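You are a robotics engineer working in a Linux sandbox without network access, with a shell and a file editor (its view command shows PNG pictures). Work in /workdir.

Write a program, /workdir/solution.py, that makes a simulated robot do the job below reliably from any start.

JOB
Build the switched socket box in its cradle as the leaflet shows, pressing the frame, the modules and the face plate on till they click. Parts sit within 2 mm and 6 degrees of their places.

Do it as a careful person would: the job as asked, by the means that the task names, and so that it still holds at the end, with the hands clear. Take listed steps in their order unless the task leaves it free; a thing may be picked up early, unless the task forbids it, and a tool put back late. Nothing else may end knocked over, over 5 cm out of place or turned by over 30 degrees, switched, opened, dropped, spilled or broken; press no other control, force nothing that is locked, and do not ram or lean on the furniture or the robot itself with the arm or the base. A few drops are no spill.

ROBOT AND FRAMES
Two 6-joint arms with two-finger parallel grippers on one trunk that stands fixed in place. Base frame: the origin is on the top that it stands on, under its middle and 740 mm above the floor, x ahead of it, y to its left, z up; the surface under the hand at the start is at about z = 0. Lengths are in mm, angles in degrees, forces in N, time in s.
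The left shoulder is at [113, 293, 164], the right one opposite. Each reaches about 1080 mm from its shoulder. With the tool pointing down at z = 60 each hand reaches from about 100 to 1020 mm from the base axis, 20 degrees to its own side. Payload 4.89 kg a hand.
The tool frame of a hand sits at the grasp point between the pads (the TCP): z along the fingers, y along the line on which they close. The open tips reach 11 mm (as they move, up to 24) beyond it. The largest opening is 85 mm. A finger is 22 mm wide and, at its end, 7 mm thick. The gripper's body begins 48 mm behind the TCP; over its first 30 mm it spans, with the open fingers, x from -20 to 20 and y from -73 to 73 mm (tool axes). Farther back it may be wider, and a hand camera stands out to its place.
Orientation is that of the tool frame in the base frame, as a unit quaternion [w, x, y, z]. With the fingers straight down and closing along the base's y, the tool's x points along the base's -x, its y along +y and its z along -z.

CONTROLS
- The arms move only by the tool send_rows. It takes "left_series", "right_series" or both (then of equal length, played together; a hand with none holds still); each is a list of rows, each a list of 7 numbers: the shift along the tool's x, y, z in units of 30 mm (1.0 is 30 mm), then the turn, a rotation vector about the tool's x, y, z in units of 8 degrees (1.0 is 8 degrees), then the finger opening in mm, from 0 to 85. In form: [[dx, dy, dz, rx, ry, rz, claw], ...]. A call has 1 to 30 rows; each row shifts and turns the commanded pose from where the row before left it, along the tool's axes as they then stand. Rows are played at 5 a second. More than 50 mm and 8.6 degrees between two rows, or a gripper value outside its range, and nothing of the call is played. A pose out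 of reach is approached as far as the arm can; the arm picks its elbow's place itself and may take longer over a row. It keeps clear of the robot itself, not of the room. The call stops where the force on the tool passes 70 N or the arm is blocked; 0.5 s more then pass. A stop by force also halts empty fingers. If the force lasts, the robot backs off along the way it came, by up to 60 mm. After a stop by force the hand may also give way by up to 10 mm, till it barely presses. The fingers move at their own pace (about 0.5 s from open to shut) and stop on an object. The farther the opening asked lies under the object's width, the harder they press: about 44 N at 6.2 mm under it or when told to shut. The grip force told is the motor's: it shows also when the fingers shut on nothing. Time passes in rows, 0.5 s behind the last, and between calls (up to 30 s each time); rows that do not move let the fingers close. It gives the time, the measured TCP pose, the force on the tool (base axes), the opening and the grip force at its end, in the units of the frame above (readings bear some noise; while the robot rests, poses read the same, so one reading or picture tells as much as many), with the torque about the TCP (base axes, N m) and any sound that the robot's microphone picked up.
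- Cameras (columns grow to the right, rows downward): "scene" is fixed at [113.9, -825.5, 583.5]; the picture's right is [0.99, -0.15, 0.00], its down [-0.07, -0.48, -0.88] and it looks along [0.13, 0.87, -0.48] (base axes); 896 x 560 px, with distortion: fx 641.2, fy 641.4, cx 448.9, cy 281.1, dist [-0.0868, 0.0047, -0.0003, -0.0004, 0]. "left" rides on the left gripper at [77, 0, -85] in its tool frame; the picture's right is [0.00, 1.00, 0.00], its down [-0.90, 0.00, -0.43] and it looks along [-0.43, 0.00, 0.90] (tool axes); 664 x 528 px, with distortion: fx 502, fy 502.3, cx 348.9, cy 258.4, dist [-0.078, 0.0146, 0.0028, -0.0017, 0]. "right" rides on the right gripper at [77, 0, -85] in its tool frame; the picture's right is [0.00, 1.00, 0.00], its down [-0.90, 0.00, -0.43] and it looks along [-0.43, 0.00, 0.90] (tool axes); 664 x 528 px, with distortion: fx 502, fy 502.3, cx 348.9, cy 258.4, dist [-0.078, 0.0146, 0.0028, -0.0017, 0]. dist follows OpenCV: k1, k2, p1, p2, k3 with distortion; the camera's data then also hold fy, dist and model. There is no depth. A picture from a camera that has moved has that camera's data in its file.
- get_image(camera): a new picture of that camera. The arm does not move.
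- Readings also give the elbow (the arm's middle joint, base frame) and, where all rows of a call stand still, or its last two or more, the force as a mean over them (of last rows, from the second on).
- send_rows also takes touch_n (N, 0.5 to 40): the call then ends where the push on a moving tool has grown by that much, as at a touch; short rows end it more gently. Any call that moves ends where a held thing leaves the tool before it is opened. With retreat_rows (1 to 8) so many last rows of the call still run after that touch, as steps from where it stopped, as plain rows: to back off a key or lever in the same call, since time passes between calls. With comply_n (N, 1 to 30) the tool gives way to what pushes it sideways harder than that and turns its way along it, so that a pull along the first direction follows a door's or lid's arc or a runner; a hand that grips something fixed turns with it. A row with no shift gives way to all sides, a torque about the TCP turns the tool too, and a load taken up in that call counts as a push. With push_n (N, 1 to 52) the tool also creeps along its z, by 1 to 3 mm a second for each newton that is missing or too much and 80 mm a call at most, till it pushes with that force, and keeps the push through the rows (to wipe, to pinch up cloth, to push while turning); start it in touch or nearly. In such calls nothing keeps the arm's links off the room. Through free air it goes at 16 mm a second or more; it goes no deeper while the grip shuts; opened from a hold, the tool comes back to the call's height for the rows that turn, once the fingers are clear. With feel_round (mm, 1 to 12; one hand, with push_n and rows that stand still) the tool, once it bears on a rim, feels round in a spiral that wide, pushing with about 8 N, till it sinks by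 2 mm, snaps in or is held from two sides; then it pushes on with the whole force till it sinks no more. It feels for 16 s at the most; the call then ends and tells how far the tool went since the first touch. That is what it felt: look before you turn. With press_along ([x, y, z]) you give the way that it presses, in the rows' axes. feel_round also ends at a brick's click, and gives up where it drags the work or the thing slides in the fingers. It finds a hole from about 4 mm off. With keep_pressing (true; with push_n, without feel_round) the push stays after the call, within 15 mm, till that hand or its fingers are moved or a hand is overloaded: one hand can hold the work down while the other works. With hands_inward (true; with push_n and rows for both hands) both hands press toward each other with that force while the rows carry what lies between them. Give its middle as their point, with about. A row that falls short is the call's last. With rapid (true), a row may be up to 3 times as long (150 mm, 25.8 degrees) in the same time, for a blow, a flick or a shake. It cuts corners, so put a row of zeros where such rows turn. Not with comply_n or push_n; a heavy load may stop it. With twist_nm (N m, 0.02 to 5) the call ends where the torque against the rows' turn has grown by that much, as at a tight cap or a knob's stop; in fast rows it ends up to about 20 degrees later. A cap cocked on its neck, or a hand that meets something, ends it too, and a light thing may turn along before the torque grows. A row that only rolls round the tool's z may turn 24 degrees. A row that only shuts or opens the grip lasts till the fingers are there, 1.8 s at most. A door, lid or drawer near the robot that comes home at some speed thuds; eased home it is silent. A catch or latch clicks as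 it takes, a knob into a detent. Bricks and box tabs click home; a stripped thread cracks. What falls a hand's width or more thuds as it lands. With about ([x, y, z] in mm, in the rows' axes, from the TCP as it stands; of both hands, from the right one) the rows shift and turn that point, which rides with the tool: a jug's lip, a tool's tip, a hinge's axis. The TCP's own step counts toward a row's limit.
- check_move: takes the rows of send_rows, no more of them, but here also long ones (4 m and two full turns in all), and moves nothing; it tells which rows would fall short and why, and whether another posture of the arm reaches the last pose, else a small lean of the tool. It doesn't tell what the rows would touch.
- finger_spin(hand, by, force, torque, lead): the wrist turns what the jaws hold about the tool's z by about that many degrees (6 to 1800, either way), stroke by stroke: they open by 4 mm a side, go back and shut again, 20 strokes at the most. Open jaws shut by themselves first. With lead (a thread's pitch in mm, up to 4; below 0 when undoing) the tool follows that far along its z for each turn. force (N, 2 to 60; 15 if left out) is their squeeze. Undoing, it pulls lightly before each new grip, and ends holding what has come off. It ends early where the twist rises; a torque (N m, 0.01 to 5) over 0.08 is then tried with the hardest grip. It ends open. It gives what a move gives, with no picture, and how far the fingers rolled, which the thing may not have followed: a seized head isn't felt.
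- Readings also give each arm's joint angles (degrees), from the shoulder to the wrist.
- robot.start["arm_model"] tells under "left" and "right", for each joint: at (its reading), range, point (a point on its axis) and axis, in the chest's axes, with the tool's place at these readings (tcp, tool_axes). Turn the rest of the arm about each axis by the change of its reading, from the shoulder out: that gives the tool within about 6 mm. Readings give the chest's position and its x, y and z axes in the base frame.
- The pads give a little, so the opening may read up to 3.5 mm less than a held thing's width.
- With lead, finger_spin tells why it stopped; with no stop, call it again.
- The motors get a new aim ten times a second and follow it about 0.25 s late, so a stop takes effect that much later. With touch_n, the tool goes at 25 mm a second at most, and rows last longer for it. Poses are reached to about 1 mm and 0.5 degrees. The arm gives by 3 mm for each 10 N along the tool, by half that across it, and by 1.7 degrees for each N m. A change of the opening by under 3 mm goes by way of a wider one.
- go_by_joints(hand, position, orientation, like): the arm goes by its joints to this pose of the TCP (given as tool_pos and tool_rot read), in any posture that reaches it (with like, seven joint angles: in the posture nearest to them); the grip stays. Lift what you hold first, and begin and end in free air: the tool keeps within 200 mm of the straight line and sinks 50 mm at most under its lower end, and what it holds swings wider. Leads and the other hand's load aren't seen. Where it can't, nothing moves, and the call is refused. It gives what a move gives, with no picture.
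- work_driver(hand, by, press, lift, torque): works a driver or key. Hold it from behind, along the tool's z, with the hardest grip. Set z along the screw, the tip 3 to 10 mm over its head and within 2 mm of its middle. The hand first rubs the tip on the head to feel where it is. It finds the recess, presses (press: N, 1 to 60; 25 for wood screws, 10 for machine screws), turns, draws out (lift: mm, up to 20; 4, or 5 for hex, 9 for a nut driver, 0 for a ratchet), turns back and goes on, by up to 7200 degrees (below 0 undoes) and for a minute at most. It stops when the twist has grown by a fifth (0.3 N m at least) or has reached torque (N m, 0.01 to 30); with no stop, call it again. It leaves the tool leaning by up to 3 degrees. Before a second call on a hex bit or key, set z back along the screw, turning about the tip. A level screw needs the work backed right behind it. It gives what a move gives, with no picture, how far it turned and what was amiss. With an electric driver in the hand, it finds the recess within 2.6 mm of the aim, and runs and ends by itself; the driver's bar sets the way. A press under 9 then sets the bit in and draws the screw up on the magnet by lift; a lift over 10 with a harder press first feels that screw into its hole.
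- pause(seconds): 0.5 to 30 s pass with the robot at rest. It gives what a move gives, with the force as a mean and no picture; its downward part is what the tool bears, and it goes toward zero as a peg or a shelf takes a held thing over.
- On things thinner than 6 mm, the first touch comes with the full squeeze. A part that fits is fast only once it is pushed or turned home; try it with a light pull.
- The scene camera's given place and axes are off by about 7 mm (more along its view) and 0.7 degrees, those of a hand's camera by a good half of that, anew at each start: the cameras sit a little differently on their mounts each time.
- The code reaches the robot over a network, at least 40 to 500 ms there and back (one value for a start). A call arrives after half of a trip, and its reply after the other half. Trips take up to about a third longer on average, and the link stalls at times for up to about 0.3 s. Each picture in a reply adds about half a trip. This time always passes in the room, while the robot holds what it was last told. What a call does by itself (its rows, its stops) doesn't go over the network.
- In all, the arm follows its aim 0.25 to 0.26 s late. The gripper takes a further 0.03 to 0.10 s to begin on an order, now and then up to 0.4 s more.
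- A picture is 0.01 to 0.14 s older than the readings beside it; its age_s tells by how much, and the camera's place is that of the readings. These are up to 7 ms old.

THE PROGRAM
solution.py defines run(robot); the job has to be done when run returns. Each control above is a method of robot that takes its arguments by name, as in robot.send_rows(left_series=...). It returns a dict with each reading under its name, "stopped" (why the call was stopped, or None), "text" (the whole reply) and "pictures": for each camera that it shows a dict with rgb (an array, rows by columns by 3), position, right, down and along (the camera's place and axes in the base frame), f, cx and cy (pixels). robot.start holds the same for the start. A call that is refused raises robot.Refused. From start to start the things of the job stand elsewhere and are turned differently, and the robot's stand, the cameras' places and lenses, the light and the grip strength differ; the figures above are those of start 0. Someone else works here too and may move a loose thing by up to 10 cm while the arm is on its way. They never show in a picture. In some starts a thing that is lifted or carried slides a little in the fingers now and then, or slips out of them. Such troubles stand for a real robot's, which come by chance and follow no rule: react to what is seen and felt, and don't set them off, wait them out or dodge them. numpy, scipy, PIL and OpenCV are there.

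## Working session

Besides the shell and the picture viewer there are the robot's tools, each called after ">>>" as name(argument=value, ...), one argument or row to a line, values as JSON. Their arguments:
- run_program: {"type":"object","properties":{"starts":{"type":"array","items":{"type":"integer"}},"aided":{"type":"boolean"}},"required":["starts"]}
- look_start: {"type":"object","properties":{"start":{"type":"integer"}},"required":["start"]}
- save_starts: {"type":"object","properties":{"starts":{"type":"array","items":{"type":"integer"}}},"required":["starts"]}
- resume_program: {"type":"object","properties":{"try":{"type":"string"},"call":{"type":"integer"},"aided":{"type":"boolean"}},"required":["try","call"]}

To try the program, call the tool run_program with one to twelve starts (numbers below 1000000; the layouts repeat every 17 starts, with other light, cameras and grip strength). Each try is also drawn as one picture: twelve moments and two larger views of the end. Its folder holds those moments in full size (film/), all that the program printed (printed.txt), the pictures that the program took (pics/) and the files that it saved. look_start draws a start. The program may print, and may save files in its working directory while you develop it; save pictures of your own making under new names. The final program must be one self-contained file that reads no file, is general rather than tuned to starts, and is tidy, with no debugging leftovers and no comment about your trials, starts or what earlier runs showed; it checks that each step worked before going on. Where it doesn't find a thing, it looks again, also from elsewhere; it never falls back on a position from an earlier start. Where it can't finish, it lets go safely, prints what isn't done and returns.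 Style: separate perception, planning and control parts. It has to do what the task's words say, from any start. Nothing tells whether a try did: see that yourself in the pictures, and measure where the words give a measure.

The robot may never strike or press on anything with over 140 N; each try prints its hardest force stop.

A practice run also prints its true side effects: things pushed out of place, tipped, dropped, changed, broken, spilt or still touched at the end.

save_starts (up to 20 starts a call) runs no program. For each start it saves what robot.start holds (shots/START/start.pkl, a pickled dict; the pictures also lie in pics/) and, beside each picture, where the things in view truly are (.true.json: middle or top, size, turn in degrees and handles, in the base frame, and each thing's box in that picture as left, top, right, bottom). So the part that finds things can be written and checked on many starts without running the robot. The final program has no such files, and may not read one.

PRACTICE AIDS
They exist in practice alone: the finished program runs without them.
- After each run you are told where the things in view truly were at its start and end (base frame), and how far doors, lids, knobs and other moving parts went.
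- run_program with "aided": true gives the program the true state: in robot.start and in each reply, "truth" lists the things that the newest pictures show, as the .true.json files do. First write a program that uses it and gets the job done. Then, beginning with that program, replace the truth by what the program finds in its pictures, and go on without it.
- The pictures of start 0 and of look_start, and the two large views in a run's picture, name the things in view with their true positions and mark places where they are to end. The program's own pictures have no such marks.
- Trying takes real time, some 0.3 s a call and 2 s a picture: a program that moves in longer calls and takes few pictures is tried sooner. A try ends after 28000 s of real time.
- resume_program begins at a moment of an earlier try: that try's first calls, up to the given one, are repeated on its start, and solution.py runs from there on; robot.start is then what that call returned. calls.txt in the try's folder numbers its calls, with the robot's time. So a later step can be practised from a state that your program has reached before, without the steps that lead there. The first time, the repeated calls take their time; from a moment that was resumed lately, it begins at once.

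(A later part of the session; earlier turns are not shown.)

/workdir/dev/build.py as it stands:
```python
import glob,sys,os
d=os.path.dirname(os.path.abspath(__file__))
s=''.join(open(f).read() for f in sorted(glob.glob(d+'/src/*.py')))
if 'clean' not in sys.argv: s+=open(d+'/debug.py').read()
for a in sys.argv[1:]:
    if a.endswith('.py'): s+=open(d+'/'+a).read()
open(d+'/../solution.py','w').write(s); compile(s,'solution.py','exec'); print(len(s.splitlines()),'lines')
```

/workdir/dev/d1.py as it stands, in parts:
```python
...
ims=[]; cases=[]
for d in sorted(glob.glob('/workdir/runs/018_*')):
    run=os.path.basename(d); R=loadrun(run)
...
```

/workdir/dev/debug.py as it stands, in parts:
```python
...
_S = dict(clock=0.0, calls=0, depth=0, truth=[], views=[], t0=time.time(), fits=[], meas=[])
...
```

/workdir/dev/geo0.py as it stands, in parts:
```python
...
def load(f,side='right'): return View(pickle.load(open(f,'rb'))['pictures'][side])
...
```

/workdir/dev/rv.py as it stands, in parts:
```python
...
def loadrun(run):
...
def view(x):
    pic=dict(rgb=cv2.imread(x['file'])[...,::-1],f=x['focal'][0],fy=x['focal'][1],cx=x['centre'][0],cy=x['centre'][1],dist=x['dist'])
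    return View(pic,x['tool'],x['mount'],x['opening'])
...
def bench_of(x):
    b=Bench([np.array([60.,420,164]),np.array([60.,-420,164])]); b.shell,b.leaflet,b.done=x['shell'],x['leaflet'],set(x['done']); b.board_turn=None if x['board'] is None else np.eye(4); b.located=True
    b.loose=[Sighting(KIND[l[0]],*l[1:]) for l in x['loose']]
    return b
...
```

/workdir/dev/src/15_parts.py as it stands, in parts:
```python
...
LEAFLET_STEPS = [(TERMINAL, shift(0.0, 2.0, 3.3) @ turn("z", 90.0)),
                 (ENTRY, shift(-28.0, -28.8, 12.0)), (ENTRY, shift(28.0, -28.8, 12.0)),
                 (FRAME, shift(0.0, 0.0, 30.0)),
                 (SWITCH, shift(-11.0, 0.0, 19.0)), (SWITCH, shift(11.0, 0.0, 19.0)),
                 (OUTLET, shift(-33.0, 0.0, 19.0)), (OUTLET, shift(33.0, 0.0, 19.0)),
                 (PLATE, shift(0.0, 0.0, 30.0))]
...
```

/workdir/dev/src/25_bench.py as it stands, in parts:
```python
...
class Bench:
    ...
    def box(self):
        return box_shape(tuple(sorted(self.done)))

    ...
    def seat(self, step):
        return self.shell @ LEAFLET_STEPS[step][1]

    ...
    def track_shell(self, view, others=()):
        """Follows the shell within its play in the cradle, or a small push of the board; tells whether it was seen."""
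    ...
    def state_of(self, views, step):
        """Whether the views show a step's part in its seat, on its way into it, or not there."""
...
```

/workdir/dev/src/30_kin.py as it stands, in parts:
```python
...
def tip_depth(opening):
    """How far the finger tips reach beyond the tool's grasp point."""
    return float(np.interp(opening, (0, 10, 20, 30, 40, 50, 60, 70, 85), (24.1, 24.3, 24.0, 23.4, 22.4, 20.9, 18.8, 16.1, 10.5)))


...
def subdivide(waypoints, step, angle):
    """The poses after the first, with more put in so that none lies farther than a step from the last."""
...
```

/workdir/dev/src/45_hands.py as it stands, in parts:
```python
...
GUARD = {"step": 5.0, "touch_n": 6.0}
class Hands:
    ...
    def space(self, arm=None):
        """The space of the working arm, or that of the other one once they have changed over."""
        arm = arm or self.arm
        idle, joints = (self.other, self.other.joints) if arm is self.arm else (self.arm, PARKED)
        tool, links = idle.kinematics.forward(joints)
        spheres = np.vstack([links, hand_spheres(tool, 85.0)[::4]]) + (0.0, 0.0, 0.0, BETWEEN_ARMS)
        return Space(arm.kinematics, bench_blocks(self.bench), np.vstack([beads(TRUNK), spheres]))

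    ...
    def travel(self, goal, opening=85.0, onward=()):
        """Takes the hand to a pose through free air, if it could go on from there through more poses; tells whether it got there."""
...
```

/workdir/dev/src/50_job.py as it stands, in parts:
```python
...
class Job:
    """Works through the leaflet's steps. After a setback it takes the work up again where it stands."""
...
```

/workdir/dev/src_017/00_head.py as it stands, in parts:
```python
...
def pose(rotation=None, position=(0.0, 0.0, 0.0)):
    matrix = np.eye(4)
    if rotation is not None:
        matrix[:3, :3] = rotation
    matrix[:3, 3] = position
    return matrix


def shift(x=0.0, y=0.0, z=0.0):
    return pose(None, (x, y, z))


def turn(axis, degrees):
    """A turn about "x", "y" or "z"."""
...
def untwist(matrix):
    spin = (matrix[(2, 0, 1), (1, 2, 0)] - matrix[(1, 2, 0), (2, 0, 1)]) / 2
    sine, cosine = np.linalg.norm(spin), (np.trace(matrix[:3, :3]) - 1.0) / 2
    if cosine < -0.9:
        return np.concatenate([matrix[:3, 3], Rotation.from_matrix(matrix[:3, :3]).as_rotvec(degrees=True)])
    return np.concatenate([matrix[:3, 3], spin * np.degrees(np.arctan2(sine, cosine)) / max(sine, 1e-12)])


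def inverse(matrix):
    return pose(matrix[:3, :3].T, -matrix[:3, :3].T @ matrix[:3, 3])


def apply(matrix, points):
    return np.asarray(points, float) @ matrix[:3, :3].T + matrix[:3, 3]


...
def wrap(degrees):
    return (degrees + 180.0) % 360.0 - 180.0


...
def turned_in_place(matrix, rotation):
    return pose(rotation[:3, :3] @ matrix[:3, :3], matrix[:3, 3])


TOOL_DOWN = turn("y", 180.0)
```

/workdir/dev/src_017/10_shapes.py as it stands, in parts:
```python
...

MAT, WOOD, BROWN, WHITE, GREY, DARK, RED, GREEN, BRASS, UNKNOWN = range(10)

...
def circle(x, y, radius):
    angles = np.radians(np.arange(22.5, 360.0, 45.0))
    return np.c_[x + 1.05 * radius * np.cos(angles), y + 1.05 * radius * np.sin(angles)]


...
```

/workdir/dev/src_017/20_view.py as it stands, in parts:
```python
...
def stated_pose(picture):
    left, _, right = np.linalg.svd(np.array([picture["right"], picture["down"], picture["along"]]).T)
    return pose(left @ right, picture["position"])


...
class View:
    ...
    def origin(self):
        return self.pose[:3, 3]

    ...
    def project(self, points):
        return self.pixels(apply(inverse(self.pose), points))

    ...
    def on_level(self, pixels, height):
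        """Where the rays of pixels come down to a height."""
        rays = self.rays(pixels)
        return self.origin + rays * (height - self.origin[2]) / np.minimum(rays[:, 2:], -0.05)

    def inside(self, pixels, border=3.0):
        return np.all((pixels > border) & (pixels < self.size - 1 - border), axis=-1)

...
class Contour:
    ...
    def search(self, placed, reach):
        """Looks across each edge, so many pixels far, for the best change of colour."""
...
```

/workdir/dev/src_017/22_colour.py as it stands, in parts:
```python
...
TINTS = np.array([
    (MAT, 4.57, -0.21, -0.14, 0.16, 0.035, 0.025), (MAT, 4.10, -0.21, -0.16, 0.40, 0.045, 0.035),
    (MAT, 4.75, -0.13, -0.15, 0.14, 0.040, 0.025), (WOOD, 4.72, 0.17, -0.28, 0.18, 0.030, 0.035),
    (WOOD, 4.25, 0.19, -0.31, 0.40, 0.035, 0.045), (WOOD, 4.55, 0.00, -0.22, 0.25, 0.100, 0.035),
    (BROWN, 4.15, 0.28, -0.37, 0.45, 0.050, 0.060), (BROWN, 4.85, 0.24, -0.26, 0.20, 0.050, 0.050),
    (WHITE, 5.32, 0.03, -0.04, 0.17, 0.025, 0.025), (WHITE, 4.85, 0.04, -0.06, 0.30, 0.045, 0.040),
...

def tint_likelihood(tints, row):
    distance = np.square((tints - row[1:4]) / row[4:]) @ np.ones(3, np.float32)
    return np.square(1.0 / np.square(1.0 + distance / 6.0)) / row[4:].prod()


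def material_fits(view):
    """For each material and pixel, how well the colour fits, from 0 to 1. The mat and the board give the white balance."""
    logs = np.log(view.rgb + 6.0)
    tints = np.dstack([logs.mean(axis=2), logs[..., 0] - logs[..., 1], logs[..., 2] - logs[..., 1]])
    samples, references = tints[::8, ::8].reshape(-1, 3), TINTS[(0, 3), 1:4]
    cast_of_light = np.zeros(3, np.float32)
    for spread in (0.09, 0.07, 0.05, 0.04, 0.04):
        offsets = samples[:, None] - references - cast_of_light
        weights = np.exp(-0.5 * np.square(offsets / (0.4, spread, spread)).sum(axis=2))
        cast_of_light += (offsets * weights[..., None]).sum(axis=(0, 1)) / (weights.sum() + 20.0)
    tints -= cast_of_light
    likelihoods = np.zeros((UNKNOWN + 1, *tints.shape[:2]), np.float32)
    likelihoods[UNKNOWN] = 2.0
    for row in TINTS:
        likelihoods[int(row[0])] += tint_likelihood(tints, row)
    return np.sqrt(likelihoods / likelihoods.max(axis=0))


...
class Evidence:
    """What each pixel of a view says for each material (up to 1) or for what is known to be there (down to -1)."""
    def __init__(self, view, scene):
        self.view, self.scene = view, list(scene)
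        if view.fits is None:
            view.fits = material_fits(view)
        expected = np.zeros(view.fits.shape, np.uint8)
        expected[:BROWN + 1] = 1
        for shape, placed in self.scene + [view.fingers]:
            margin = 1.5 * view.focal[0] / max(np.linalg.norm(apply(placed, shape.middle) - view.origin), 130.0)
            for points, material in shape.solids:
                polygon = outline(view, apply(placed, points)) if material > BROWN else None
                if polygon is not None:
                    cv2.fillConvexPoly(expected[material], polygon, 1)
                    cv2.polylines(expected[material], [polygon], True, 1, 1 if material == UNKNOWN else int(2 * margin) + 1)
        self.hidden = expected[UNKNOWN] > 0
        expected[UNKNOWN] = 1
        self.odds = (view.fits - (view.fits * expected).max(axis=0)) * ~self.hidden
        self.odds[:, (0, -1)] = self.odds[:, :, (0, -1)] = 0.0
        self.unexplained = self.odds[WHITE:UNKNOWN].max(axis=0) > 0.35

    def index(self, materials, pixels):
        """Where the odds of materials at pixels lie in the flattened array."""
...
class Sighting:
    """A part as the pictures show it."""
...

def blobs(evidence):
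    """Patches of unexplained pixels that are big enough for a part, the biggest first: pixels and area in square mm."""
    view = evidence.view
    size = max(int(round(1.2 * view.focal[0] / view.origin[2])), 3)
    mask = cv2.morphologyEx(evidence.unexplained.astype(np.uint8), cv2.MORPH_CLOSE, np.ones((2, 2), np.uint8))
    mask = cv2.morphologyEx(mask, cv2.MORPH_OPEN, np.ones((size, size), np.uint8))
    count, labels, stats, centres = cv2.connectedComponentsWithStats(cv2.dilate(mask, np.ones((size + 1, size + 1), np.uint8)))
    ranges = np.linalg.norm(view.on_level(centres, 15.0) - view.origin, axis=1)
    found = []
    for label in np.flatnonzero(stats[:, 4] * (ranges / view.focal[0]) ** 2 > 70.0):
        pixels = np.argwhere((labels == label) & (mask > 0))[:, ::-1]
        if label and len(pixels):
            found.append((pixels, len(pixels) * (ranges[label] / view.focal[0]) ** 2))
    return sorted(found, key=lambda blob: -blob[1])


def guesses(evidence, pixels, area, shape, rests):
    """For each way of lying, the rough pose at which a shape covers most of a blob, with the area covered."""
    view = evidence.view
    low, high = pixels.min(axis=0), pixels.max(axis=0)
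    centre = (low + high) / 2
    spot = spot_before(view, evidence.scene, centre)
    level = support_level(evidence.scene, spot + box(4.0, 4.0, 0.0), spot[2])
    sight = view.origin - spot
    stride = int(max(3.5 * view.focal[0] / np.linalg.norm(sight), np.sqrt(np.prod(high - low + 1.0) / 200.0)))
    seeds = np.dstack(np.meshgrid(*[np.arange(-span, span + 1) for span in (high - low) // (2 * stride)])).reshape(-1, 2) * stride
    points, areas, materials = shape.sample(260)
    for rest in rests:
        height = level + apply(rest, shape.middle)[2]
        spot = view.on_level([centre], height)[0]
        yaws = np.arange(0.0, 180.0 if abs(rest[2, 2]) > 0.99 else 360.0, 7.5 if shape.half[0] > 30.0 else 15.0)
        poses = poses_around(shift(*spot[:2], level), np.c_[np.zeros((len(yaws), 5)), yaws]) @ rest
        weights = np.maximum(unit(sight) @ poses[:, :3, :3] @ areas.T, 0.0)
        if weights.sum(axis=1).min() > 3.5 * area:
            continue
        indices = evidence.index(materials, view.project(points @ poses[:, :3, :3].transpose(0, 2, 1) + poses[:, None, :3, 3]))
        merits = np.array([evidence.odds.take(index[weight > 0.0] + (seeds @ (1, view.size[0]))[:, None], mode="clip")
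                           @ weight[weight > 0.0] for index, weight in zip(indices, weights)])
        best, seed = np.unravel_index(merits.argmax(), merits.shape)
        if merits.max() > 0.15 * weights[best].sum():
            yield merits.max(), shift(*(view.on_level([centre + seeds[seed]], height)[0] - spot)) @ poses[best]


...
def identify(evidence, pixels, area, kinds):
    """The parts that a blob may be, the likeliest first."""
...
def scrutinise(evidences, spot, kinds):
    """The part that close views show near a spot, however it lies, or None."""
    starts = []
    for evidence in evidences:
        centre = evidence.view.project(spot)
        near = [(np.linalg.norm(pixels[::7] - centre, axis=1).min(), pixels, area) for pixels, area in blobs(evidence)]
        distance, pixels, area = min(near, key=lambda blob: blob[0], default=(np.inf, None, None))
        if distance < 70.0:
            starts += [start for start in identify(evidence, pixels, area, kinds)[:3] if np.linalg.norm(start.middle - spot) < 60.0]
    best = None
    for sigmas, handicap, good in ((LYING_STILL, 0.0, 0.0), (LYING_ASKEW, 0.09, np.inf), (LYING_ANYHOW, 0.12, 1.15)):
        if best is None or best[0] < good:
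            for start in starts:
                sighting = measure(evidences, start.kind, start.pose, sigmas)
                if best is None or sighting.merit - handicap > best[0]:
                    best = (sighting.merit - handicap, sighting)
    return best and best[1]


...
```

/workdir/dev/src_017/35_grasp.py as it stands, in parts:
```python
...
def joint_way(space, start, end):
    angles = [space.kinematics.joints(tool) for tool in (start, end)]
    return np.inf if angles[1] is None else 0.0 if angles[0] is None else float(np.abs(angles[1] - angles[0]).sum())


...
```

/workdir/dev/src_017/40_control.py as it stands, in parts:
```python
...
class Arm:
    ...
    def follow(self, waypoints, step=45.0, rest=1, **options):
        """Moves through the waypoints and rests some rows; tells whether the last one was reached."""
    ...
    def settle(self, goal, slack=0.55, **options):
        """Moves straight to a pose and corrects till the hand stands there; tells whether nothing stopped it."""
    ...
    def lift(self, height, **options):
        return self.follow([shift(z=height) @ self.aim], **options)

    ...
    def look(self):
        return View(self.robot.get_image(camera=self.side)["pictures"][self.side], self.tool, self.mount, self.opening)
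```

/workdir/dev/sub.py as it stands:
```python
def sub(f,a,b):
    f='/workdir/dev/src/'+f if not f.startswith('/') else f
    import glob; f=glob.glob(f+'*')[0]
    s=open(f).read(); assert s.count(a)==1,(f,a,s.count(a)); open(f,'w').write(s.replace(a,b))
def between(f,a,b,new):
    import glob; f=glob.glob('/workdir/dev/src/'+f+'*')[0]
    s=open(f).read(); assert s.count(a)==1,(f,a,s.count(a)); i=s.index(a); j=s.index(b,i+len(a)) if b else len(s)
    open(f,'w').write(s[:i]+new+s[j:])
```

```bash
cd /workdir/dev; ls *.py; cat x1.py | head -40; sed -n 60,78p ../runs/018_start139/calls.txt | cut -c1-150; W=150 ./L 018_start145 150 175; head -c 1500 <<< "$(python3 -c "
from rv import *
R=loadrun('018_start139'); print([t for t in R[74]['truth'] if 'terminal' in t['name']])")"
```

```text
base0.py
build.py
cal0.py
d1.py
d2.py
debug.py
dims.py
dims2.py
ev1.py
exp1.py
fake.py
geo0.py
lib.py
mont.py
pr1.py
probe.py
prof.py
rv.py
show1.py
show2.py
stub.py
sub.py
t1.py
t2.py
t3.py
t4.py
t5.py
t6.py
tk.py
tk2.py
v1.py
v10.py
v11.py
v12.py
v13.py
v14.py
v15.py
v2.py
v3.py
v4.py
v5.py
v6.py
v7.py
v8.py
v9.py
w1.py
w2.py
w3.py
w4.py
w5.py
x1.py
x2.py
xdrop.py
xprobe.py

def run(robot):
    np.set_printoptions(precision=1, suppress=True)
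    class A(Arm):
        def __init__(s):
            s.robot, s.side, s.snaps = robot, 'right', 0
            s.read(robot.start); s.aim, s.claw = s.tool, 0.0
        def read(s, reply):
            s.reply = reply; Arm.read(s, reply)
    a = A(); T0 = a.tool; print(T0[:3, 3])
    def rep(tag):
        print('  ', tag, untwist(inverse(T0) @ a.tool)[3:], a.tool[:3, 3] - T0[:3, 3], a.force, a.opening, 't%.0f' % a.reply['clock'], str(a.stopped)[:150])
    for mode in ('feel', 'comply'):
      for dx, dy in ((0, 0), (0, 1), (1, 1), (0, -3), (-1.5, 0)):
        a.settle(shift(dx, dy, 0) @ T0, 0.4)
        print('==', mode, dx, dy, a.tool[:3, 3] - T0[:3, 3])
        a.lift(-12.0, step=2.0, touch_n=5.0); rep('touch')
        if mode == 'feel':
            a.read(robot.send_rows(right_series=[[0, 0, 0, 0, 0, 0, 0.0]] * 5, push_n=10.0, feel_round=2.5)); rep('feel')
            if dx == dy == 0: print(a.reply['text'][:700])
        else:
            a.read(robot.send_rows(right_series=[[0, 0, 0, 0, 0, 0, 0.0]] * 15, push_n=12.0, comply_n=1.5)); rep('comply')
        a.aim = a.tool
        a.lift(T0[2, 3] - a.tool[2, 3], step=3.0); a.settle(T0)
        o = robot.get_image(camera='right'); print([(t['centre'], t['tilt']) for t in o['truth'] if 'shell' in t['name'] or 'entry' in t['name']])
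60 93.5 s send_rows
61 93.6 s get_image
62 94.2 s check_move
63 96.6 s send_rows
64 98.1 s send_rows
65 99.5 s send_rows
66 99.7 s check_move
67 101.7 s send_rows
68 101.8 s get_image
69 105.2 s check_move
70 107.0 s send_rows
71 107.1 s get_image
72 107.3 s check_move
73 110.5 s send_rows
74 110.6 s get_image
75 136.1 s check_move
76 137.3 s send_rows
77 137.4 s get_image
78 137.6 s check_move
 150 230 DROP 1 [-28.2 18. 56. ]
 152 233 SETBACK Setback('the entry has slipped out of the fingers')
 155 236 sought None
 155 236 fetch 1
 155 236 inspect <entry [266. 24. 20.] t0 c0.32 e0.32 s1.0>
 161 244 examined [V158 V161] <entry [294. 6. 16.] t90 c0.74 e0.84 s1.0>h86.8 T[ 0.9 0.3 -0.4] yaw87 tilt90
 161 244 inspect <entry [294. 6. 16.] t90 c0.74 e0.84 s1.0>
 167 251 examined [V164 V167] <entry [294. 6. 16.] t90 c0.69 e0.74 s1.0 I>h86.2 T[ 0.8 0. -0.3] yaw87 tilt90
 167 251 SETBACK Setback('there is no way to take hold of the entry')
 167 251 fetch 1
 167 251 inspect <entry [332. 287. 9.] t0 c0.70 e0.85 s1.0>
 173 273 examined [V170 V173] <entry [332. 287. 8.] t0 c0.80 e0.91 s1.0 I>h132.5 T[ 0.2 -0.3 -0.6] yaw132 tilt0
 173 273 pick <entry [332. 287. 8.] t0 c0.80 e0.91 s1.0 I> G(w9 g23 [-0. 0. 33.])
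[{'name': 'green terminal block', 'centre': [283.0, -42.0, 20.0], 'size': [34.0, 14.0, 15.0], 'yaw': 179.0, 'tilt': 0, 'foot_top_z': [12.0, 27.0]}]
```

```bash
cd /workdir/dev; cat > mkres.py <<'E'
# mkres.py RUN VIEW -> xres.py : makes Job start from the state logged at that picture
from rv import *
import base64
run,n=sys.argv[1],int(sys.argv[2]); x=loadrun(run)[n]; start=int(run.split('start')[1])%17
s=pickle.load(open('/workdir/shots/%d/start.pkl'%start,'rb'))
pics={k:{q:v for q,v in p.items() if q!='rgb'} for k,p in s['pictures'].items()}
st=dict(x=dict(x,truth=None),model=s['arm_model'],pics=pics,tools={k:(s[k+'_tool_pos'],s[k+'_tool_rot']) for k in ('left','right')})
open('xres.py','w').write('''

# ---- practice: takes up the state of an earlier try
import base64, pickle
_ST = pickle.loads(base64.b64decode(%r))
_jinit = Job.__init__
def _resumed(self, robot):
    robot.start = dict(robot.start, arm_model=_ST['model'], pictures=_ST['pics']); robot.start.setdefault('chest position', [0, 0, 164.1])
    _jinit(self, robot); x, h, b = _ST['x'], self.hands, self.bench
    for a in (h.arm, h.other):
        p, (w, i, j, k) = _ST['tools'][a.side]; a.mount = inverse(pose(Rotation.from_quat((i, j, k, w)).as_matrix(), p)) @ stated_pose(_ST['pics'][a.side])
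    if h.arm.side != x['side']: h.arm, h.other = h.other, h.arm
    h.arm.mount, h.arm.calibrated, self.started = x['mount'], True, True
    kinds = {k.name: k for k, _ in LEAFLET_STEPS}
    b.shell, b.leaflet, b.done, b.board_turn, b.located = x['shell'], x['leaflet'], set(x['done']), np.eye(4), True
    b.loose = [Sighting(kinds[l[0]], *l[1:]) for l in x['loose']]
Job.__init__ = _resumed
'''%base64.b64encode(pickle.dumps(st)))
E
cat > xd1.py <<'E'

def _run(robot):
    job = Job(robot); h = job.hands; b = job.bench; arm = h.arm
    def true():
        arm.look(); t = min([t for t in _S['truth'] if t['name'] in _NAME], key=lambda t: np.linalg.norm(np.subtract(t['centre'], spot[0])))
        spot[0] = np.array(t['centre']); s = [u['centre'] for u in _S['truth'] if 'shell' in u['name']]
        print('   truth', apply(inverse(b.shell), t['centre']).round(1), 'yaw', wrap(t['yaw'] + 90), 'tilt', t['tilt'], t['foot_top_z'], 'shell', s); return t
    spot = [np.array(SPOT, float)]
    for yaw, (dx, dy, dyaw), force in MOVES:
        t = true(); c = apply(inverse(b.shell), t['centre']); top = t['foot_top_z'][1] - 9.0
        tools = [b.shell @ shift(c[0], c[1], top) @ turn('z', yaw + f) @ TOOL_DOWN @ shift(z=-tip_depth(0)) for f in (0, 180)]
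        start = min(tools, key=lambda t: joint_way(h.space(), arm.tool, t))
        h.travel(shift(z=45.0) @ start, 0.0); arm.settle(shift(z=6.0) @ start, 0.7, **GUARD)
        arm.lift(-14.0, step=1.5, touch_n=3.0); print('touch', (arm.tool - start)[:3, 3].round(1), arm.force)
        end = shift(*(b.shell[:3, :3] @ (dx, dy, 0))) @ turned_in_place(arm.aim, turn('z', dyaw))
        path = subdivide([arm.aim, end], 2.0, 4.0)
        arm.follow([arm.aim] * 0 + path, push_n=force); print('drag', (dx, dy, dyaw), force, (b.shell[:3, :3].T @ (arm.tool - start)[:3, 3]).round(1), arm.force, arm.stopped)
        arm.aim = arm.tool; arm.lift(45.0, step=10.0)
    true()
E
python3 mkres.py 018_start139 74; (cat xd1.py; echo "SPOT=(283,-42,20); MOVES=[(90,(0,-6,0),4.0),(90,(0,6,0),8.0),(90,(5,0,10),4.0),(90,(14,0,0),5.0),(90,(10,0,0),5.0)]") > xd.py; python3 build.py xres.py xd.py
```

```text
2207 lines
```

>>> resume_program(
  try="018_start139",
  call=74,
  aided=true,
)

```text
start 139: the program ran to its end; ended at 161 s after 39 calls; force stops 0; side effects: none; picture: runs/020_start139/film.png
truly, at the start (base frame, mm): green terminal block middle [191.0, -159.0, 8.0], turned 47.0 degrees; black cord entry middle [359.0, -37.0, 18.0], turned -82.0 degrees; black cord entry middle [191.0, 94.0, 9.0], turned -73.0 degrees; grey mounting frame middle [355.0, 115.0, 23.0], turned -90.0 degrees; outlet module middle [207.0, -320.0, 14.0], turned 5.0 degrees; red switch module middle [423.0, -50.0, 24.0], turned 121.0 degrees; red switch module middle [325.0, -169.0, 24.0], turned -163.0 degrees; outlet module middle [432.0, -161.0, 23.0], turned 48.0 degrees; face plate middle [415.0, -262.0, 17.0], turned 92.0 degrees; blue lead middle [387.0, -550.0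, 3.0]; green lead middle [367.0, -630.0, 3.0]; blue lead plug middle [543.0, -530.0, 8.0], turned 179.0 degrees; green lead plug middle [523.0, -610.0, 8.0], turned 180.0 degrees; blue connector middle [540.0, -570.0, 7.0], turned 180.0 degrees; green connector middle [520.0, -650.0, 7.0], turned 169.0 degrees; socket leaflet middle [595.0, -42.0, 133.0], turned -89.0 degrees
truly, at the end (base frame, mm): green terminal block middle [287.0, -99.0, 22.0], turned -162.0 degrees; black cord entry middle [359.0, -37.0, 18.0], turned -82.0 degrees; black cord entry middle [191.0, 94.0, 9.0], turned -73.0 degrees; grey mounting frame middle [355.0, 115.0, 23.0], turned -90.0 degrees; outlet module middle [207.0, -320.0, 14.0], turned 5.0 degrees; red switch module middle [423.0, -50.0, 24.0], turned 121.0 degrees; red switch module middle [325.0, -169.0, 24.0], turned -163.0 degrees; outlet module middle [432.0, -161.0, 23.0], turned 48.0 degrees; face plate middle [415.0, -262.0, 17.0], turned 92.0 degrees; socket back shell middle [285.0, -75.0, 27.0], turned -90.0 degrees; socket work board middle [330.0, -75.0, 10.0], turned -90.0 degrees; socket leaflet middle [595.0, -42.0, 133.0], turned -89.0 degrees
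   truth [10.3  3.8 14. ] yaw -78.0 tilt 90 [16.0, 30.0] shell [[285.0, -75.0, 27.0]]
touch [-0.8  0.1 -0.3] [ 1.   0.5 -0.5]
drag (0, -6, 0) 4.0 [-0.5 -7.2 -0.1] [ 0.5 -0.2  3.6] None
   truth [ 9.3 -1.2 14. ] yaw -78.0 tilt 90 [16.0, 30.0] shell [[285.0, -75.0, 27.0]]
touch [ 0.5  0.1 -0.2] [ 0.  -0.1  0.6]
drag (0, 6, 0) 8.0 [-0.5  5.2 -0.4] [-1.8 -0.8  8.9] None
   truth [ 9.3  2.8 14. ] yaw -78.0 tilt 90 [16.0, 30.0] shell [[285.0, -75.0, 27.0]]
touch [-1.1  0.2 -0.2] [0.1 0.4 0.1]
drag (5, 0, 10) 4.0 [ 5.5 -1.4 -0.2] [-0.5  0.3  3.6] None
   truth [14.3  2.8 14. ] yaw -70.0 tilt 90 [16.0, 30.0] shell [[285.0, -75.0, 27.0]]
touch [ 0.6  1.7 -0.3] [-0.3  0.1  0.5]
drag (14, 0, 0) 5.0 [12.4  0.1 -0.5] [1.5 0.3 3. ] None
   truth [23.3  1.8 13. ] yaw -71.0 tilt 107 [12.0, 33.0] shell [[285.0, -75.0, 27.0]]
touch [-0.1  0.4 -2.4] [-0.3  0.   0.1]
drag (10, 0, 0) 5.0 [ 9.4 -0.3 -5.5] [0.2 0.4 3.2] None
   truth [24.3  1.8 13. ] yaw -72.0 tilt 106 [12.0, 33.0] shell [[285.0, -75.0, 27.0]]
```

```bash
cd /workdir/dev; cat > d3.py <<'E'
from rv import *
def tints_of(view):
    logs = np.log(view.rgb + 6.0)
    tints = np.dstack([logs.mean(axis=2), logs[..., 0] - logs[..., 1], logs[..., 2] - logs[..., 1]])
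    samples, references = tints[::8, ::8].reshape(-1, 3), TINTS[(0, 3), 1:4]
    c = np.zeros(3, np.float32)
    for spread in (0.09, 0.07, 0.05, 0.04, 0.04):
        offsets = samples[:, None] - references - c
        weights = np.exp(-0.5 * np.square(offsets / (0.4, spread, spread)).sum(axis=2))
        c += (offsets * weights[..., None]).sum(axis=(0, 1)) / (weights.sum() + 20.0)
    return tints-c
for d in sorted(glob.glob('/workdir/runs/018_*')):
    run=os.path.basename(d); R=loadrun(run); k=0
    for n,x in list(R.items())[::-1]:
        if x['shell'] is None or x['hold']: continue
        v=view(x); px=v.project(apply(x['shell'],box(57,27,(30,30))))
        if not v.inside(px).all() or np.linalg.norm(v.origin-x['shell'][:3,3])>330: continue
        m=np.zeros(v.rgb.shape[:2],np.uint8); cv2.fillConvexPoly(m,cv2.convexHull(px.astype(np.int32)),1)
        e=Evidence(v,[]); m[e.hidden]=0; me=np.zeros_like(m)
        for t in x['truth']:
            if t['name'] in('green terminal block','black cord entry'):
                c=v.project(np.array(t['centre'])); s=v.focal[0]/np.linalg.norm(v.origin-t['centre'])
                cv2.circle(m,tuple(c.astype(int)),int(s*(21 if 'term' in t['name'] else 16)),0,-1)
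                if 'entry' in t['name'] and np.linalg.norm(np.subtract(t['centre'],x['shell'][:3,3]))<60 and t['centre'][2]<25: cv2.circle(me,tuple(c.astype(int)),int(s*4),1,-1)
        T=tints_of(v); s=T[m>0]; low=s[s[:,0]<4.6]
        print(run[-3:],n,'bright',np.percentile(s[:,0],(0.3,2,10,50,90)),'low tint',low[:,1:].mean(0) if len(low) else '',low[:,1:].std(0) if len(low) else '', 'entry',np.percentile(T[me>0][:,0],(10,50,90)) if me.any() else '')
        k+=1
        if k>=4: break
E
python3 d3.py
```

```text
136 324 bright [4.12 4.29 4.56 4.95 5.31] low tint [ 0.01 -0.04] [0.02 0.01] entry [3.27 3.65 3.89]
136 321 bright [4.08 4.38 4.6  4.93 5.23] low tint [ 0.01 -0.03] [0.01 0.01] entry [3.39 3.76 5.48]
136 318 bright [3.85 3.97 4.49 4.85 5.24] low tint [ 0.01 -0.04] [0.01 0.01] entry [3.72 3.82 3.86]
136 315 bright [4.03 4.23 4.48 4.93 5.19] low tint [ 0.01 -0.04] [0.02 0.01] entry [5.18 5.32 5.49]
137 140 bright [4.13 4.29 4.54 4.97 5.16] low tint [ 0.02 -0.03] [0.02 0.02] entry 
137 137 bright [4.01 4.37 4.6  5.   5.24] low tint [ 0.03 -0.04] [0.01 0.01] entry 
137 134 bright [3.79 4.01 4.49 4.96 5.18] low tint [ 0.02 -0.03] [0.01 0.01] entry 
137 28 bright [3.87 4.27 4.58 4.99 5.19] low tint [ 0.07 -0.09] [0.09 0.12] entry 
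138 94 bright [4.   4.24 4.5  4.92 5.17] low tint [ 0.03 -0.05] [0.01 0.02] entry 
138 91 bright [3.84 4.05 4.54 4.94 5.21] low tint [ 0.02 -0.04] [0.02 0.02] entry 
138 88 bright [4.03 4.33 4.64 4.95 5.23] low tint [ 0.02 -0.04] [0.02 0.02] entry 
138 85 bright [4.01 4.4  4.67 5.   5.21] low tint [ 0.02 -0.05] [0.01 0.02] entry 
139 92 bright [4.04 4.33 4.6  5.   5.27] low tint [ 0.04 -0.05] [0.02 0.02] entry 
139 89 bright [3.88 4.01 4.34 4.91 5.22] low tint [ 0.03 -0.05] [0.02 0.02] entry 
139 86 bright [3.97 4.21 4.54 4.97 5.24] low tint [ 0.02 -0.04] [0.02 0.02] entry 
139 83 bright [4.13 4.39 4.62 5.02 5.29] low tint [ 0.03 -0.05] [0.02 0.02] entry 
141 812 bright [3.68 3.84 4.33 4.81 5.13] low tint [ 0.02 -0.05] [0.01 0.01] entry [3.73 3.85 3.99]
141 809 bright [3.69 3.82 4.34 4.8  5.08] low tint [ 0.02 -0.05] [0.01 0.01] entry [3.67 3.83 5.32]
141 806 bright [3.64 3.9  4.4  4.86 5.22] low tint [ 0.02 -0.05] [0.02 0.02] entry [3.81 3.89 3.98]
141 803 bright [3.99 4.16 4.47 4.9  5.27] low tint [ 0.01 -0.03] [0.02 0.02] entry [3.26 3.61 3.83]
143 91 bright [4.12 4.39 4.59 4.9  5.16] low tint [ 0.04 -0.05] [0.01 0.01] entry 
143 85 bright [3.56 3.87 4.23 4.82 5.23] low tint [ 0.03 -0.05] [0.02 0.02] entry 
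143 82 bright [3.84 4.15 4.57 4.97 5.19] low tint [ 0.03 -0.04] [0.01 0.02] entry 
143 79 bright [4.12 4.39 4.6  4.9  5.17] low tint [ 0.04 -0.05] [0.01 0.01] entry 
144 597 bright [4.03 4.1  4.29 4.82 5.1 ] low tint [-0.   -0.02] [0.04 0.04] entry [2.76 3.07 3.43]
144 594 bright [4.02 4.21 4.46 4.84 5.19] low tint [ 0.01 -0.02] [0.02 0.02] entry [3.75 3.93 3.99]
144 585 bright [3.61 3.8  4.44 4.8  5.18] low tint [ 0.02 -0.03] [0.01 0.01] entry [2.85 2.92 3.84]
144 582 bright [3.63 3.82 4.44 4.8  5.18] low tint [ 0.02 -0.03] [0.01 0.01] entry [2.85 2.92 3.89]
145 247 bright [4.03 4.28 4.54 4.93 5.23] low tint [ 0.01 -0.03] [0.02 0.02] entry [3.15 5.   5.27]
145 244 bright [3.96 4.25 4.61 5.01 5.32] low tint [ 0.02 -0.05] [0.01 0.01] entry [3.58 3.64 3.88]
145 241 bright [3.84 3.92 4.32 4.8  5.23] low tint [ 0.02 -0.05] [0.01 0.01] entry [3.59 3.62 3.8 ]
145 238 bright [3.84 3.92 4.32 4.81 5.22] low tint [ 0.02 -0.05] [0.01 0.01] entry [3.57 3.62 3.68]
149 99 bright [4.34 4.5  4.69 5.07 5.28] low tint [ 0.01 -0.03] [0.01 0.01] entry 
149 96 bright [4.09 4.21 4.53 4.96 5.21] low tint [-0.   -0.02] [0.02 0.01] entry 
149 93 bright [4.25 4.37 4.63 5.02 5.25] low tint [-0.01 -0.02] [0.02 0.02] entry 
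149 90 bright [3.9  4.36 4.71 5.08 5.29] low tint [ 0.01 -0.03] [0.01 0.01] entry 
150 100 bright [3.93 4.1  4.51 4.87 5.17] low tint [ 0.04 -0.06] [0.02 0.02] entry 
150 97 bright [4.01 4.44 4.62 4.99 5.21] low tint [ 0.03 -0.05] [0.01 0.01] entry 
150 94 bright [4.11 4.37 4.56 4.97 5.19] low tint [ 0.03 -0.05] [0.01 0.01] entry 
150 88 bright [3.94 4.19 4.58 4.93 5.18] low tint [ 0.04 -0.06] [0.02 0.01] entry 
151 114 bright [4.12 4.39 4.67 5.1  5.44] low tint [ 0.05 -0.07] [0.01 0.01] entry 
151 105 bright [3.95 4.16 4.59 5.04 5.42] low tint [ 0.04 -0.07] [0.01 0.02] entry 
151 102 bright [3.93 4.23 4.59 5.04 5.42] low tint [ 0.04 -0.07] [0.01 0.01] entry 
151 96 bright [3.81 4.22 4.65 5.04 5.46] low tint [ 0.04 -0.06] [0.02 0.02] entry 
152 140 bright [3.84 4.   4.4  4.92 5.19] low tint [ 0.03 -0.08] [0.03 0.04] entry 
152 134 bright [3.83 4.1  4.43 4.96 5.34] low tint [ 0.03 -0.08] [0.01 0.01] entry 
152 131 bright [3.83 4.05 4.45 5.04 5.3 ] low tint [ 0.04 -0.09] [0.05 0.06] entry 
152 128 bright [3.76 3.94 4.37 4.91 5.18] low tint [ 0.03 -0.09] [0.04 0.05] entry 
```

```bash
cd /workdir/dev; cat two.sh; cat > ev2.py <<'E'
# replays state_of of logged runs
from rv import *
import re
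k,n=map(int,sys.argv[2].split('/')); cs=[]
for d in sorted(glob.glob('/workdir/runs/%s*'%sys.argv[1])):
    run=os.path.basename(d); seen=0
    for l in open(d+'/log.txt'):
        m=re.search(r' state (\d) \[(V.*?)\] (\w+)',l)
        if m and seen<5: cs.append((run,int(m.group(1)),[int(x[1:]) for x in m.group(2).split()],m.group(3))); seen+=1
last=None
for run,step,ns,res in cs[k::n]:
    if run!=last: R=loadrun(run); last=run
    b=bench_of(R[ns[-1]]); vs=[view(R[i]) for i in ns]; b.track_shell(vs[-1]); M=[]
    m0=measure
    def measure(*a): r=m0(*a); M.append(r); return r
    import lib; lib.measure=measure
    s=b.state_of(vs,step); lib.measure=measure=m0
    print(run,step,ns,res,['SEATED','ENTERED','ASTRAY'][s],'c%.2f e%.2f'%(M[0].colours,M[0].edges),untwist(inverse(b.seat(step))@M[0].pose)[:3].round(1),flush=True)
E
time ./two.sh ev2.py 017 > /tmp/state0.txt; grep -vc "SEATED SEATED" /tmp/state0.txt; grep -v "SEATED SEATED" /tmp/state0.txt; ./two.sh ev1.py 018 all > /tmp/ex18_0.txt; grep -c ok /tmp/ex18_0.txt; grep BAD /tmp/ex18_0.txt | cut -c1-150
```

```text
#!/bin/bash
python3 "$@" 0/2 > /tmp/o0 2>&1 & python3 "$@" 1/2 > /tmp/o1 2>&1; wait; cat /tmp/o0 /tmp/o1 | sort -k2
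4
017_start106 0 [153, 156] ENTERED SEATED c0.32 e0.79 [-0.3  0.6  1. ]
017_start108 0 [167, 170] ENTERED SEATED c0.45 e0.75 [-0.1 -0.2  0.4]
017_start115 0 [74, 77] ENTERED SEATED c0.26 e0.71 [ 0.8 -0.4  0.6]
017_start106 0 [75, 78] ENTERED SEATED c0.37 e0.78 [-0.3  0.6  0.5]
65
BAD 018_start136 [202, 205] [269.  85.  16.] ('rd entry', 0) cord entry t0 c0.58 e0.39 [ 1.1  0.6 -0.5]
BAD 018_start136 [214, 217] [270.  84.  20.] ('rd entry', 0) cord entry t90 c0.52 e0.28 [-2.7 -0.1 -5. ]
BAD 018_start138 [73, 76] [270. -47.  19.] ('al block', 90) terminal block t180 c0.39 e0.68 [ 0.   0.2 -0.3]
BAD 018_start138 [79, 82] [270. -47.  19.] ('al block', 90) terminal block t180 c0.37 e0.60 [ 0.2  0.3 -0.8]
BAD 018_start141 [197, 200] [277.  38.  20.] ('rd entry', 0) cord entry t84 c0.46 e0.39 [ 3.7  2.2 -8.2]
BAD 018_start141 [203, 206] [299.  35.  20.] ('rd entry', 0) cord entry t0 c0.25 e0.25 [-0.1  3.9 -1. ]
BAD 018_start141 [221, 224] [265. 113.  20.] ('rd entry', 0) None 
BAD 018_start141 [269, 272] [265. 124.  20.] ('rd entry', 0) None 
BAD 018_start141 [287, 290] [303.  30.  16.] ('rd entry', 0) cord entry t9 c0.35 e0.38 [ 0.6  0.4 -1.3]
BAD 018_start141 [299, 302] [307.  30.  16.] ('rd entry', 0) frame t0 c0.23 e0.12 [-6.4 46.  -6.2]
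BAD 018_start141 [386, 389] [299.  72.  20.] ('al block', 0) cord entry t90 c0.29 e0.24 [ 19.  -42.   -4.4]
BAD 018_start141 [431, 434] [296.  75.  20.] ('al block', 0) cord entry t90 c0.43 e0.19 [ 15.  -40.7   1.9]
BAD 018_start141 [452, 455] [263. 114.  15.] ('rd entry', 0) None 
BAD 018_start141 [461, 464] [265. 123.  20.] ('rd entry', 0) None 
BAD 018_start144 [198, 201] [263.   1.  30.] ('rd entry', 90) frame t0 c0.16 e0.15 [ 26.9 -23.3  -1.1]
BAD 018_start144 [358, 361] [266.  -3.  16.] ('rd entry', 90) cord entry t91 c0.59 e0.24 [3.8 1.1 1.7]
BAD 018_start144 [376, 379] [266.  -3.  16.] ('rd entry', 90) cord entry t11 c0.27 e0.23 [ 8.7 -0.4 -4.3]
BAD 018_start144 [86, 89] [297. -37.  19.] ('al block', 125) frame t0 c0.00 e0.18 [ -0.4   9.1 -10.7]
BAD 018_start144 [98, 101] [296. -37.  19.] ('al block', 125) terminal block t140 c0.42 e0.58 [ 0.7 -0.2 -1.3]
real	0m46.232s
user	1m29.269s
sys	0m1.124s
```

```bash
cd /workdir/dev; python3 - <<'E'
from sub import *
sub('10','BRASS, UNKNOWN = range(10)','BRASS, UNKNOWN, SHADE = range(11)')
sub('22','''    likelihoods = np.zeros((UNKNOWN + 1, *tints.shape[:2]), np.float32)''','''    likelihoods = np.zeros((SHADE + 1, *tints.shape[:2]), np.float32)''')
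sub('22','''    return np.sqrt(likelihoods / likelihoods.max(axis=0))''','''    fits = np.sqrt(likelihoods / likelihoods.max(axis=0))
    fits[SHADE] = fits[[GREY, DARK]].max(axis=0) * np.interp(tints[..., 0], SHADE_BRIGHTNESS, (0.0, 1.0, 1.0, 0.0))
    return fits''')
sub('22','''

def tint_likelihood(''','''SHADE_BRIGHTNESS = (3.85, 4.15, 4.5, 4.7)     # white in the deep shade inside the shell


def tint_likelihood(''')
sub('22','''        expected[UNKNOWN] = 1
''','''        expected[UNKNOWN], expected[SHADE] = 1, expected[WHITE]
''')
sub('22','''        self.unexplained = self.odds[WHITE:UNKNOWN].max(axis=0) > 0.35
''','''        self.unexplained = self.odds[WHITE:UNKNOWN].max(axis=0) > 0.35
        self.on_white = (expected[WHITE] > 0) & (self.odds[DARK:UNKNOWN].max(axis=0) > 0.35)
''')
between('22','def blobs(evidence):','def guesses(','''def blobs(evidence):
    """Patches of unexplained pixels that are big enough for a part, the biggest first: pixels and area in square mm."""
    view, found = evidence.view, []
    size = max(int(round(1.2 * view.focal[0] / view.origin[2])), 3)
    for mask in (evidence.unexplained, evidence.on_white):
        mask = cv2.morphologyEx(mask.astype(np.uint8), cv2.MORPH_CLOSE, np.ones((2, 2), np.uint8))
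        mask = cv2.morphologyEx(mask, cv2.MORPH_OPEN, np.ones((size, size), np.uint8))
        _, labels, stats, centres = cv2.connectedComponentsWithStats(cv2.dilate(mask, np.ones((size + 1, size + 1), np.uint8)))
        ranges = np.linalg.norm(view.on_level(centres, 15.0) - view.origin, axis=1)
        for label in np.flatnonzero(stats[:, 4] * (ranges / view.focal[0]) ** 2 > 70.0):
            pixels = np.argwhere((labels == label) & (mask > 0))[:, ::-1]
            if label and len(pixels):
                found.append((pixels, len(pixels) * (ranges[label] / view.focal[0]) ** 2))
    return sorted(found, key=lambda blob: -blob[1])


''')
sub('22','''        distance, pixels, area = min(near, key=lambda blob: blob[0], default=(np.inf, None, None))
        if distance < 70.0:
            starts += [start for start in identify(evidence, pixels, area, kinds)[:3] if np.linalg.norm(start.middle - spot) < 60.0]
''','''        nearest = min([70.0] + [distance for distance, _, _ in near])
        found = [start for distance, pixels, area in near if distance < nearest + 10.0 for start in identify(evidence, pixels, area, kinds)]
        starts += sorted((start for start in found if np.linalg.norm(start.middle - spot) < 60.0), key=lambda start: -start.merit)[:3]
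''')
E
./two.sh ev2.py 017 > /tmp/state1.txt; grep -v "SEATED SEATED" /tmp/state1.txt; for i in 0 1; do awk '$2!=0{for(i=1;i<=NF;i++){if($i~/^c-?[0-9]/)print substr($i,2)}}' /tmp/state$i.txt | sort -n | sed -n '1p;5p;15p' | xargs; done; ./two.sh ev1.py 018 all > /tmp/ex18_1.txt; grep -c ok /tmp/ex18_1.txt; grep BAD /tmp/ex18_1.txt | cut -c1-150
```

```text
017_start106 0 [153, 156] ENTERED SEATED c0.36 e0.80 [-0.3  0.6  1. ]
017_start108 0 [167, 170] ENTERED SEATED c0.53 e0.76 [-0.1 -0.2  0.4]
017_start115 0 [74, 77] ENTERED SEATED c0.33 e0.71 [ 0.8 -0.4  0.6]
017_start106 0 [75, 78] ENTERED SEATED c0.42 e0.78 [-0.3  0.6  0.5]
0.36 0.55 0.60
0.21 0.32 0.52
71
BAD 018_start138 [73, 76] [270. -47.  19.] ('al block', 90) terminal block t180 c0.47 e0.68 [-0.   0.2 -0.3]
BAD 018_start141 [203, 206] [299.  35.  20.] ('rd entry', 0) cord entry t90 c0.34 e0.50 [-1.   2.1  1.4]
BAD 018_start141 [221, 224] [265. 113.  20.] ('rd entry', 0) None 
BAD 018_start141 [269, 272] [265. 124.  20.] ('rd entry', 0) None 
BAD 018_start141 [299, 302] [307.  30.  16.] ('rd entry', 0) cord entry t90 c0.41 e0.46 [-0.8  1.9  1.3]
BAD 018_start141 [386, 389] [299.  72.  20.] ('al block', 0) cord entry t90 c0.23 e0.22 [ 15.4 -41.1   1.9]
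BAD 018_start141 [431, 434] [296.  75.  20.] ('al block', 0) cord entry t90 c0.45 e0.28 [ 14.6 -41.9   2.3]
BAD 018_start141 [452, 455] [263. 114.  15.] ('rd entry', 0) None 
BAD 018_start141 [461, 464] [265. 123.  20.] ('rd entry', 0) None 
BAD 018_start141 [467, 470] [270.  16.  22.] None cord entry t90 c0.57 e0.51 
BAD 018_start144 [376, 379] [266.  -3.  16.] ('rd entry', 90) cord entry t173 c0.29 e0.27 [ 4.1 -0.3  0.1]
BAD 018_start144 [86, 89] [297. -37.  19.] ('al block', 125) terminal block t142 c0.40 e0.61 [ 0.4 -0.2 -0.6]
BAD 018_start152 [119, 122] [221. -96.  19.] ('al block', 180) terminal block t140 c0.69 e0.54 [ 3.5 -0.3 -1.8]
```

```bash
cd /workdir/dev; python3 w4.py "[('018_start141',[203,206],(299,35,20)),('018_start141',[299,302],(301,31,21)),('018_start141',[467,470],(270,16,22)),('018_start144',[376,379],(266,-3,16)),('018_start144',[86,89],(297,-37,19)),('018_start152',[119,122],(221,-96,19))]" 2>&1 | cut -c1-120 | head -70
```

```text
018_start141 [203, 206] [301.0, 31.0, 21.0] 123.0 0 [12.0, 30.0]
 blob 1 275
    cord entry [303.8  31.7  20.1] [-0.  0.  1.] c0.28 e0.26
    cord entry [304.   31.8  20.1] [ 0.  0. -1.] c0.26 e0.30
    cord entry [304.5  27.7  15.5] [ 0. -1. -0.] c0.32 e0.14
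    cord entry [299.3  32.3  22.4] [-1. -0. -0.] c0.24 e0.18
 blob 0 198
    cord entry [298.3  36.8  20.1] [-0. -0.  1.] c0.18 e0.16
    cord entry [299.4  35.3  22.3] [-1.  0.  0.] c0.19 e0.19
    cord entry [304.   39.7  15.5] [-0. -1. -0.] c0.17 e0.18
    cord entry [298.8  37.1  20.1] [ 0. -0. -1.] c0.15 e0.16
018_start141 [299, 302] [301.0, 31.0, 21.0] 123.0 0 [12.0, 30.0]
 blob 1 3412
    cord entry [302.6  33.4  20.1] [-0.  0.  1.] c0.20 e0.37
    cord entry [303.   33.3  20.1] [-0. -0. -1.] c0.19 e0.33
    cord entry [298.3  36.   22.3] [-1.  0.  0.] c0.05 e0.12
    cord entry [302.8  39.8  15.6] [-0. -1.  0.] c0.01 e0.08
 blob 1 375
    cord entry [301.3  29.1  15.6] [ 0. -1.  0.] c0.44 e0.28
    cord entry [302.5  34.9  22.4] [-1.  0.  0.] c0.42 e0.22
    cord entry [301.6  30.   20.2] [ 0. -0.  1.] c0.31 e0.19
    cord entry [302.4  30.   20.2] [ 0. -0. -1.] c0.31 e0.22
    outlet [303.1  25.8  21.3] [ 1.  -0.   0.1] c0.10 e0.16
018_start141 [467, 470] [301.0, 31.0, 21.0] 123.0 0 [12.0, 30.0]
 blob 6 99
 blob 13 444
    cord entry [300.6  35.9  20.1] [0. 0. 1.] c0.51 e0.23
    cord entry [301.3  35.6  20.2] [ 0. -0. -1.] c0.52 e0.22
    cord entry [300.   36.3  22.3] [-1. -0.  0.] c0.46 e0.21
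    cord entry [305.8  37.2  15.5] [-0. -1.  0.] c0.53 e0.11
018_start144 [376, 379] [266.0, -3.0, 16.0] -90.0 90 [12.0, 21.0]
 blob 24 96
 blob 9 126
    cord entry [273.9  -2.2  20.4] [ 0. -0. -1.] c0.15 e0.14
018_start144 [86, 89] [294.0, -35.0, 26.0] -168.0 125 [11.0, 40.0]
 blob 1 652
    terminal block [297.8 -36.7  18.9] [-0.  0. -1.] c0.37 e0.31
    terminal block [297.8 -36.8  18.5] [ 1. -0. -0.] c0.23 e0.32
    terminal block [290.3 -32.7  28.4] [-0. -1.  0.] c0.31 e0.19
    terminal block [298.2 -35.7  18.9] [0. 0. 1.] c0.11 e0.12
 blob 0 1759
    frame [284.5 -38.2  15.2] [-0.  0.  1.] c0.04 e0.10
018_start152 [119, 122] [219.0, -96.0, 20.0] -103.0 180 [12.0, 27.0]
 blob 1 462
    terminal block [220.1 -93.9  18.7] [-0. -0. -1.] c0.43 e0.36
    terminal block [219.6 -96.5  19.1] [-0. -0.  1.] c0.18 e0.40
    terminal block [222.  -96.6  18.6] [ 1. -0. -0.] c0.28 e0.22
 blob 1 397
    terminal block [218.5 -97.4  19. ] [ 0. -0.  1.] c0.04 e0.24
    terminal block [216.1 -88.8  28.3] [ 0. -1.  0.] c0.01 e0.14
```

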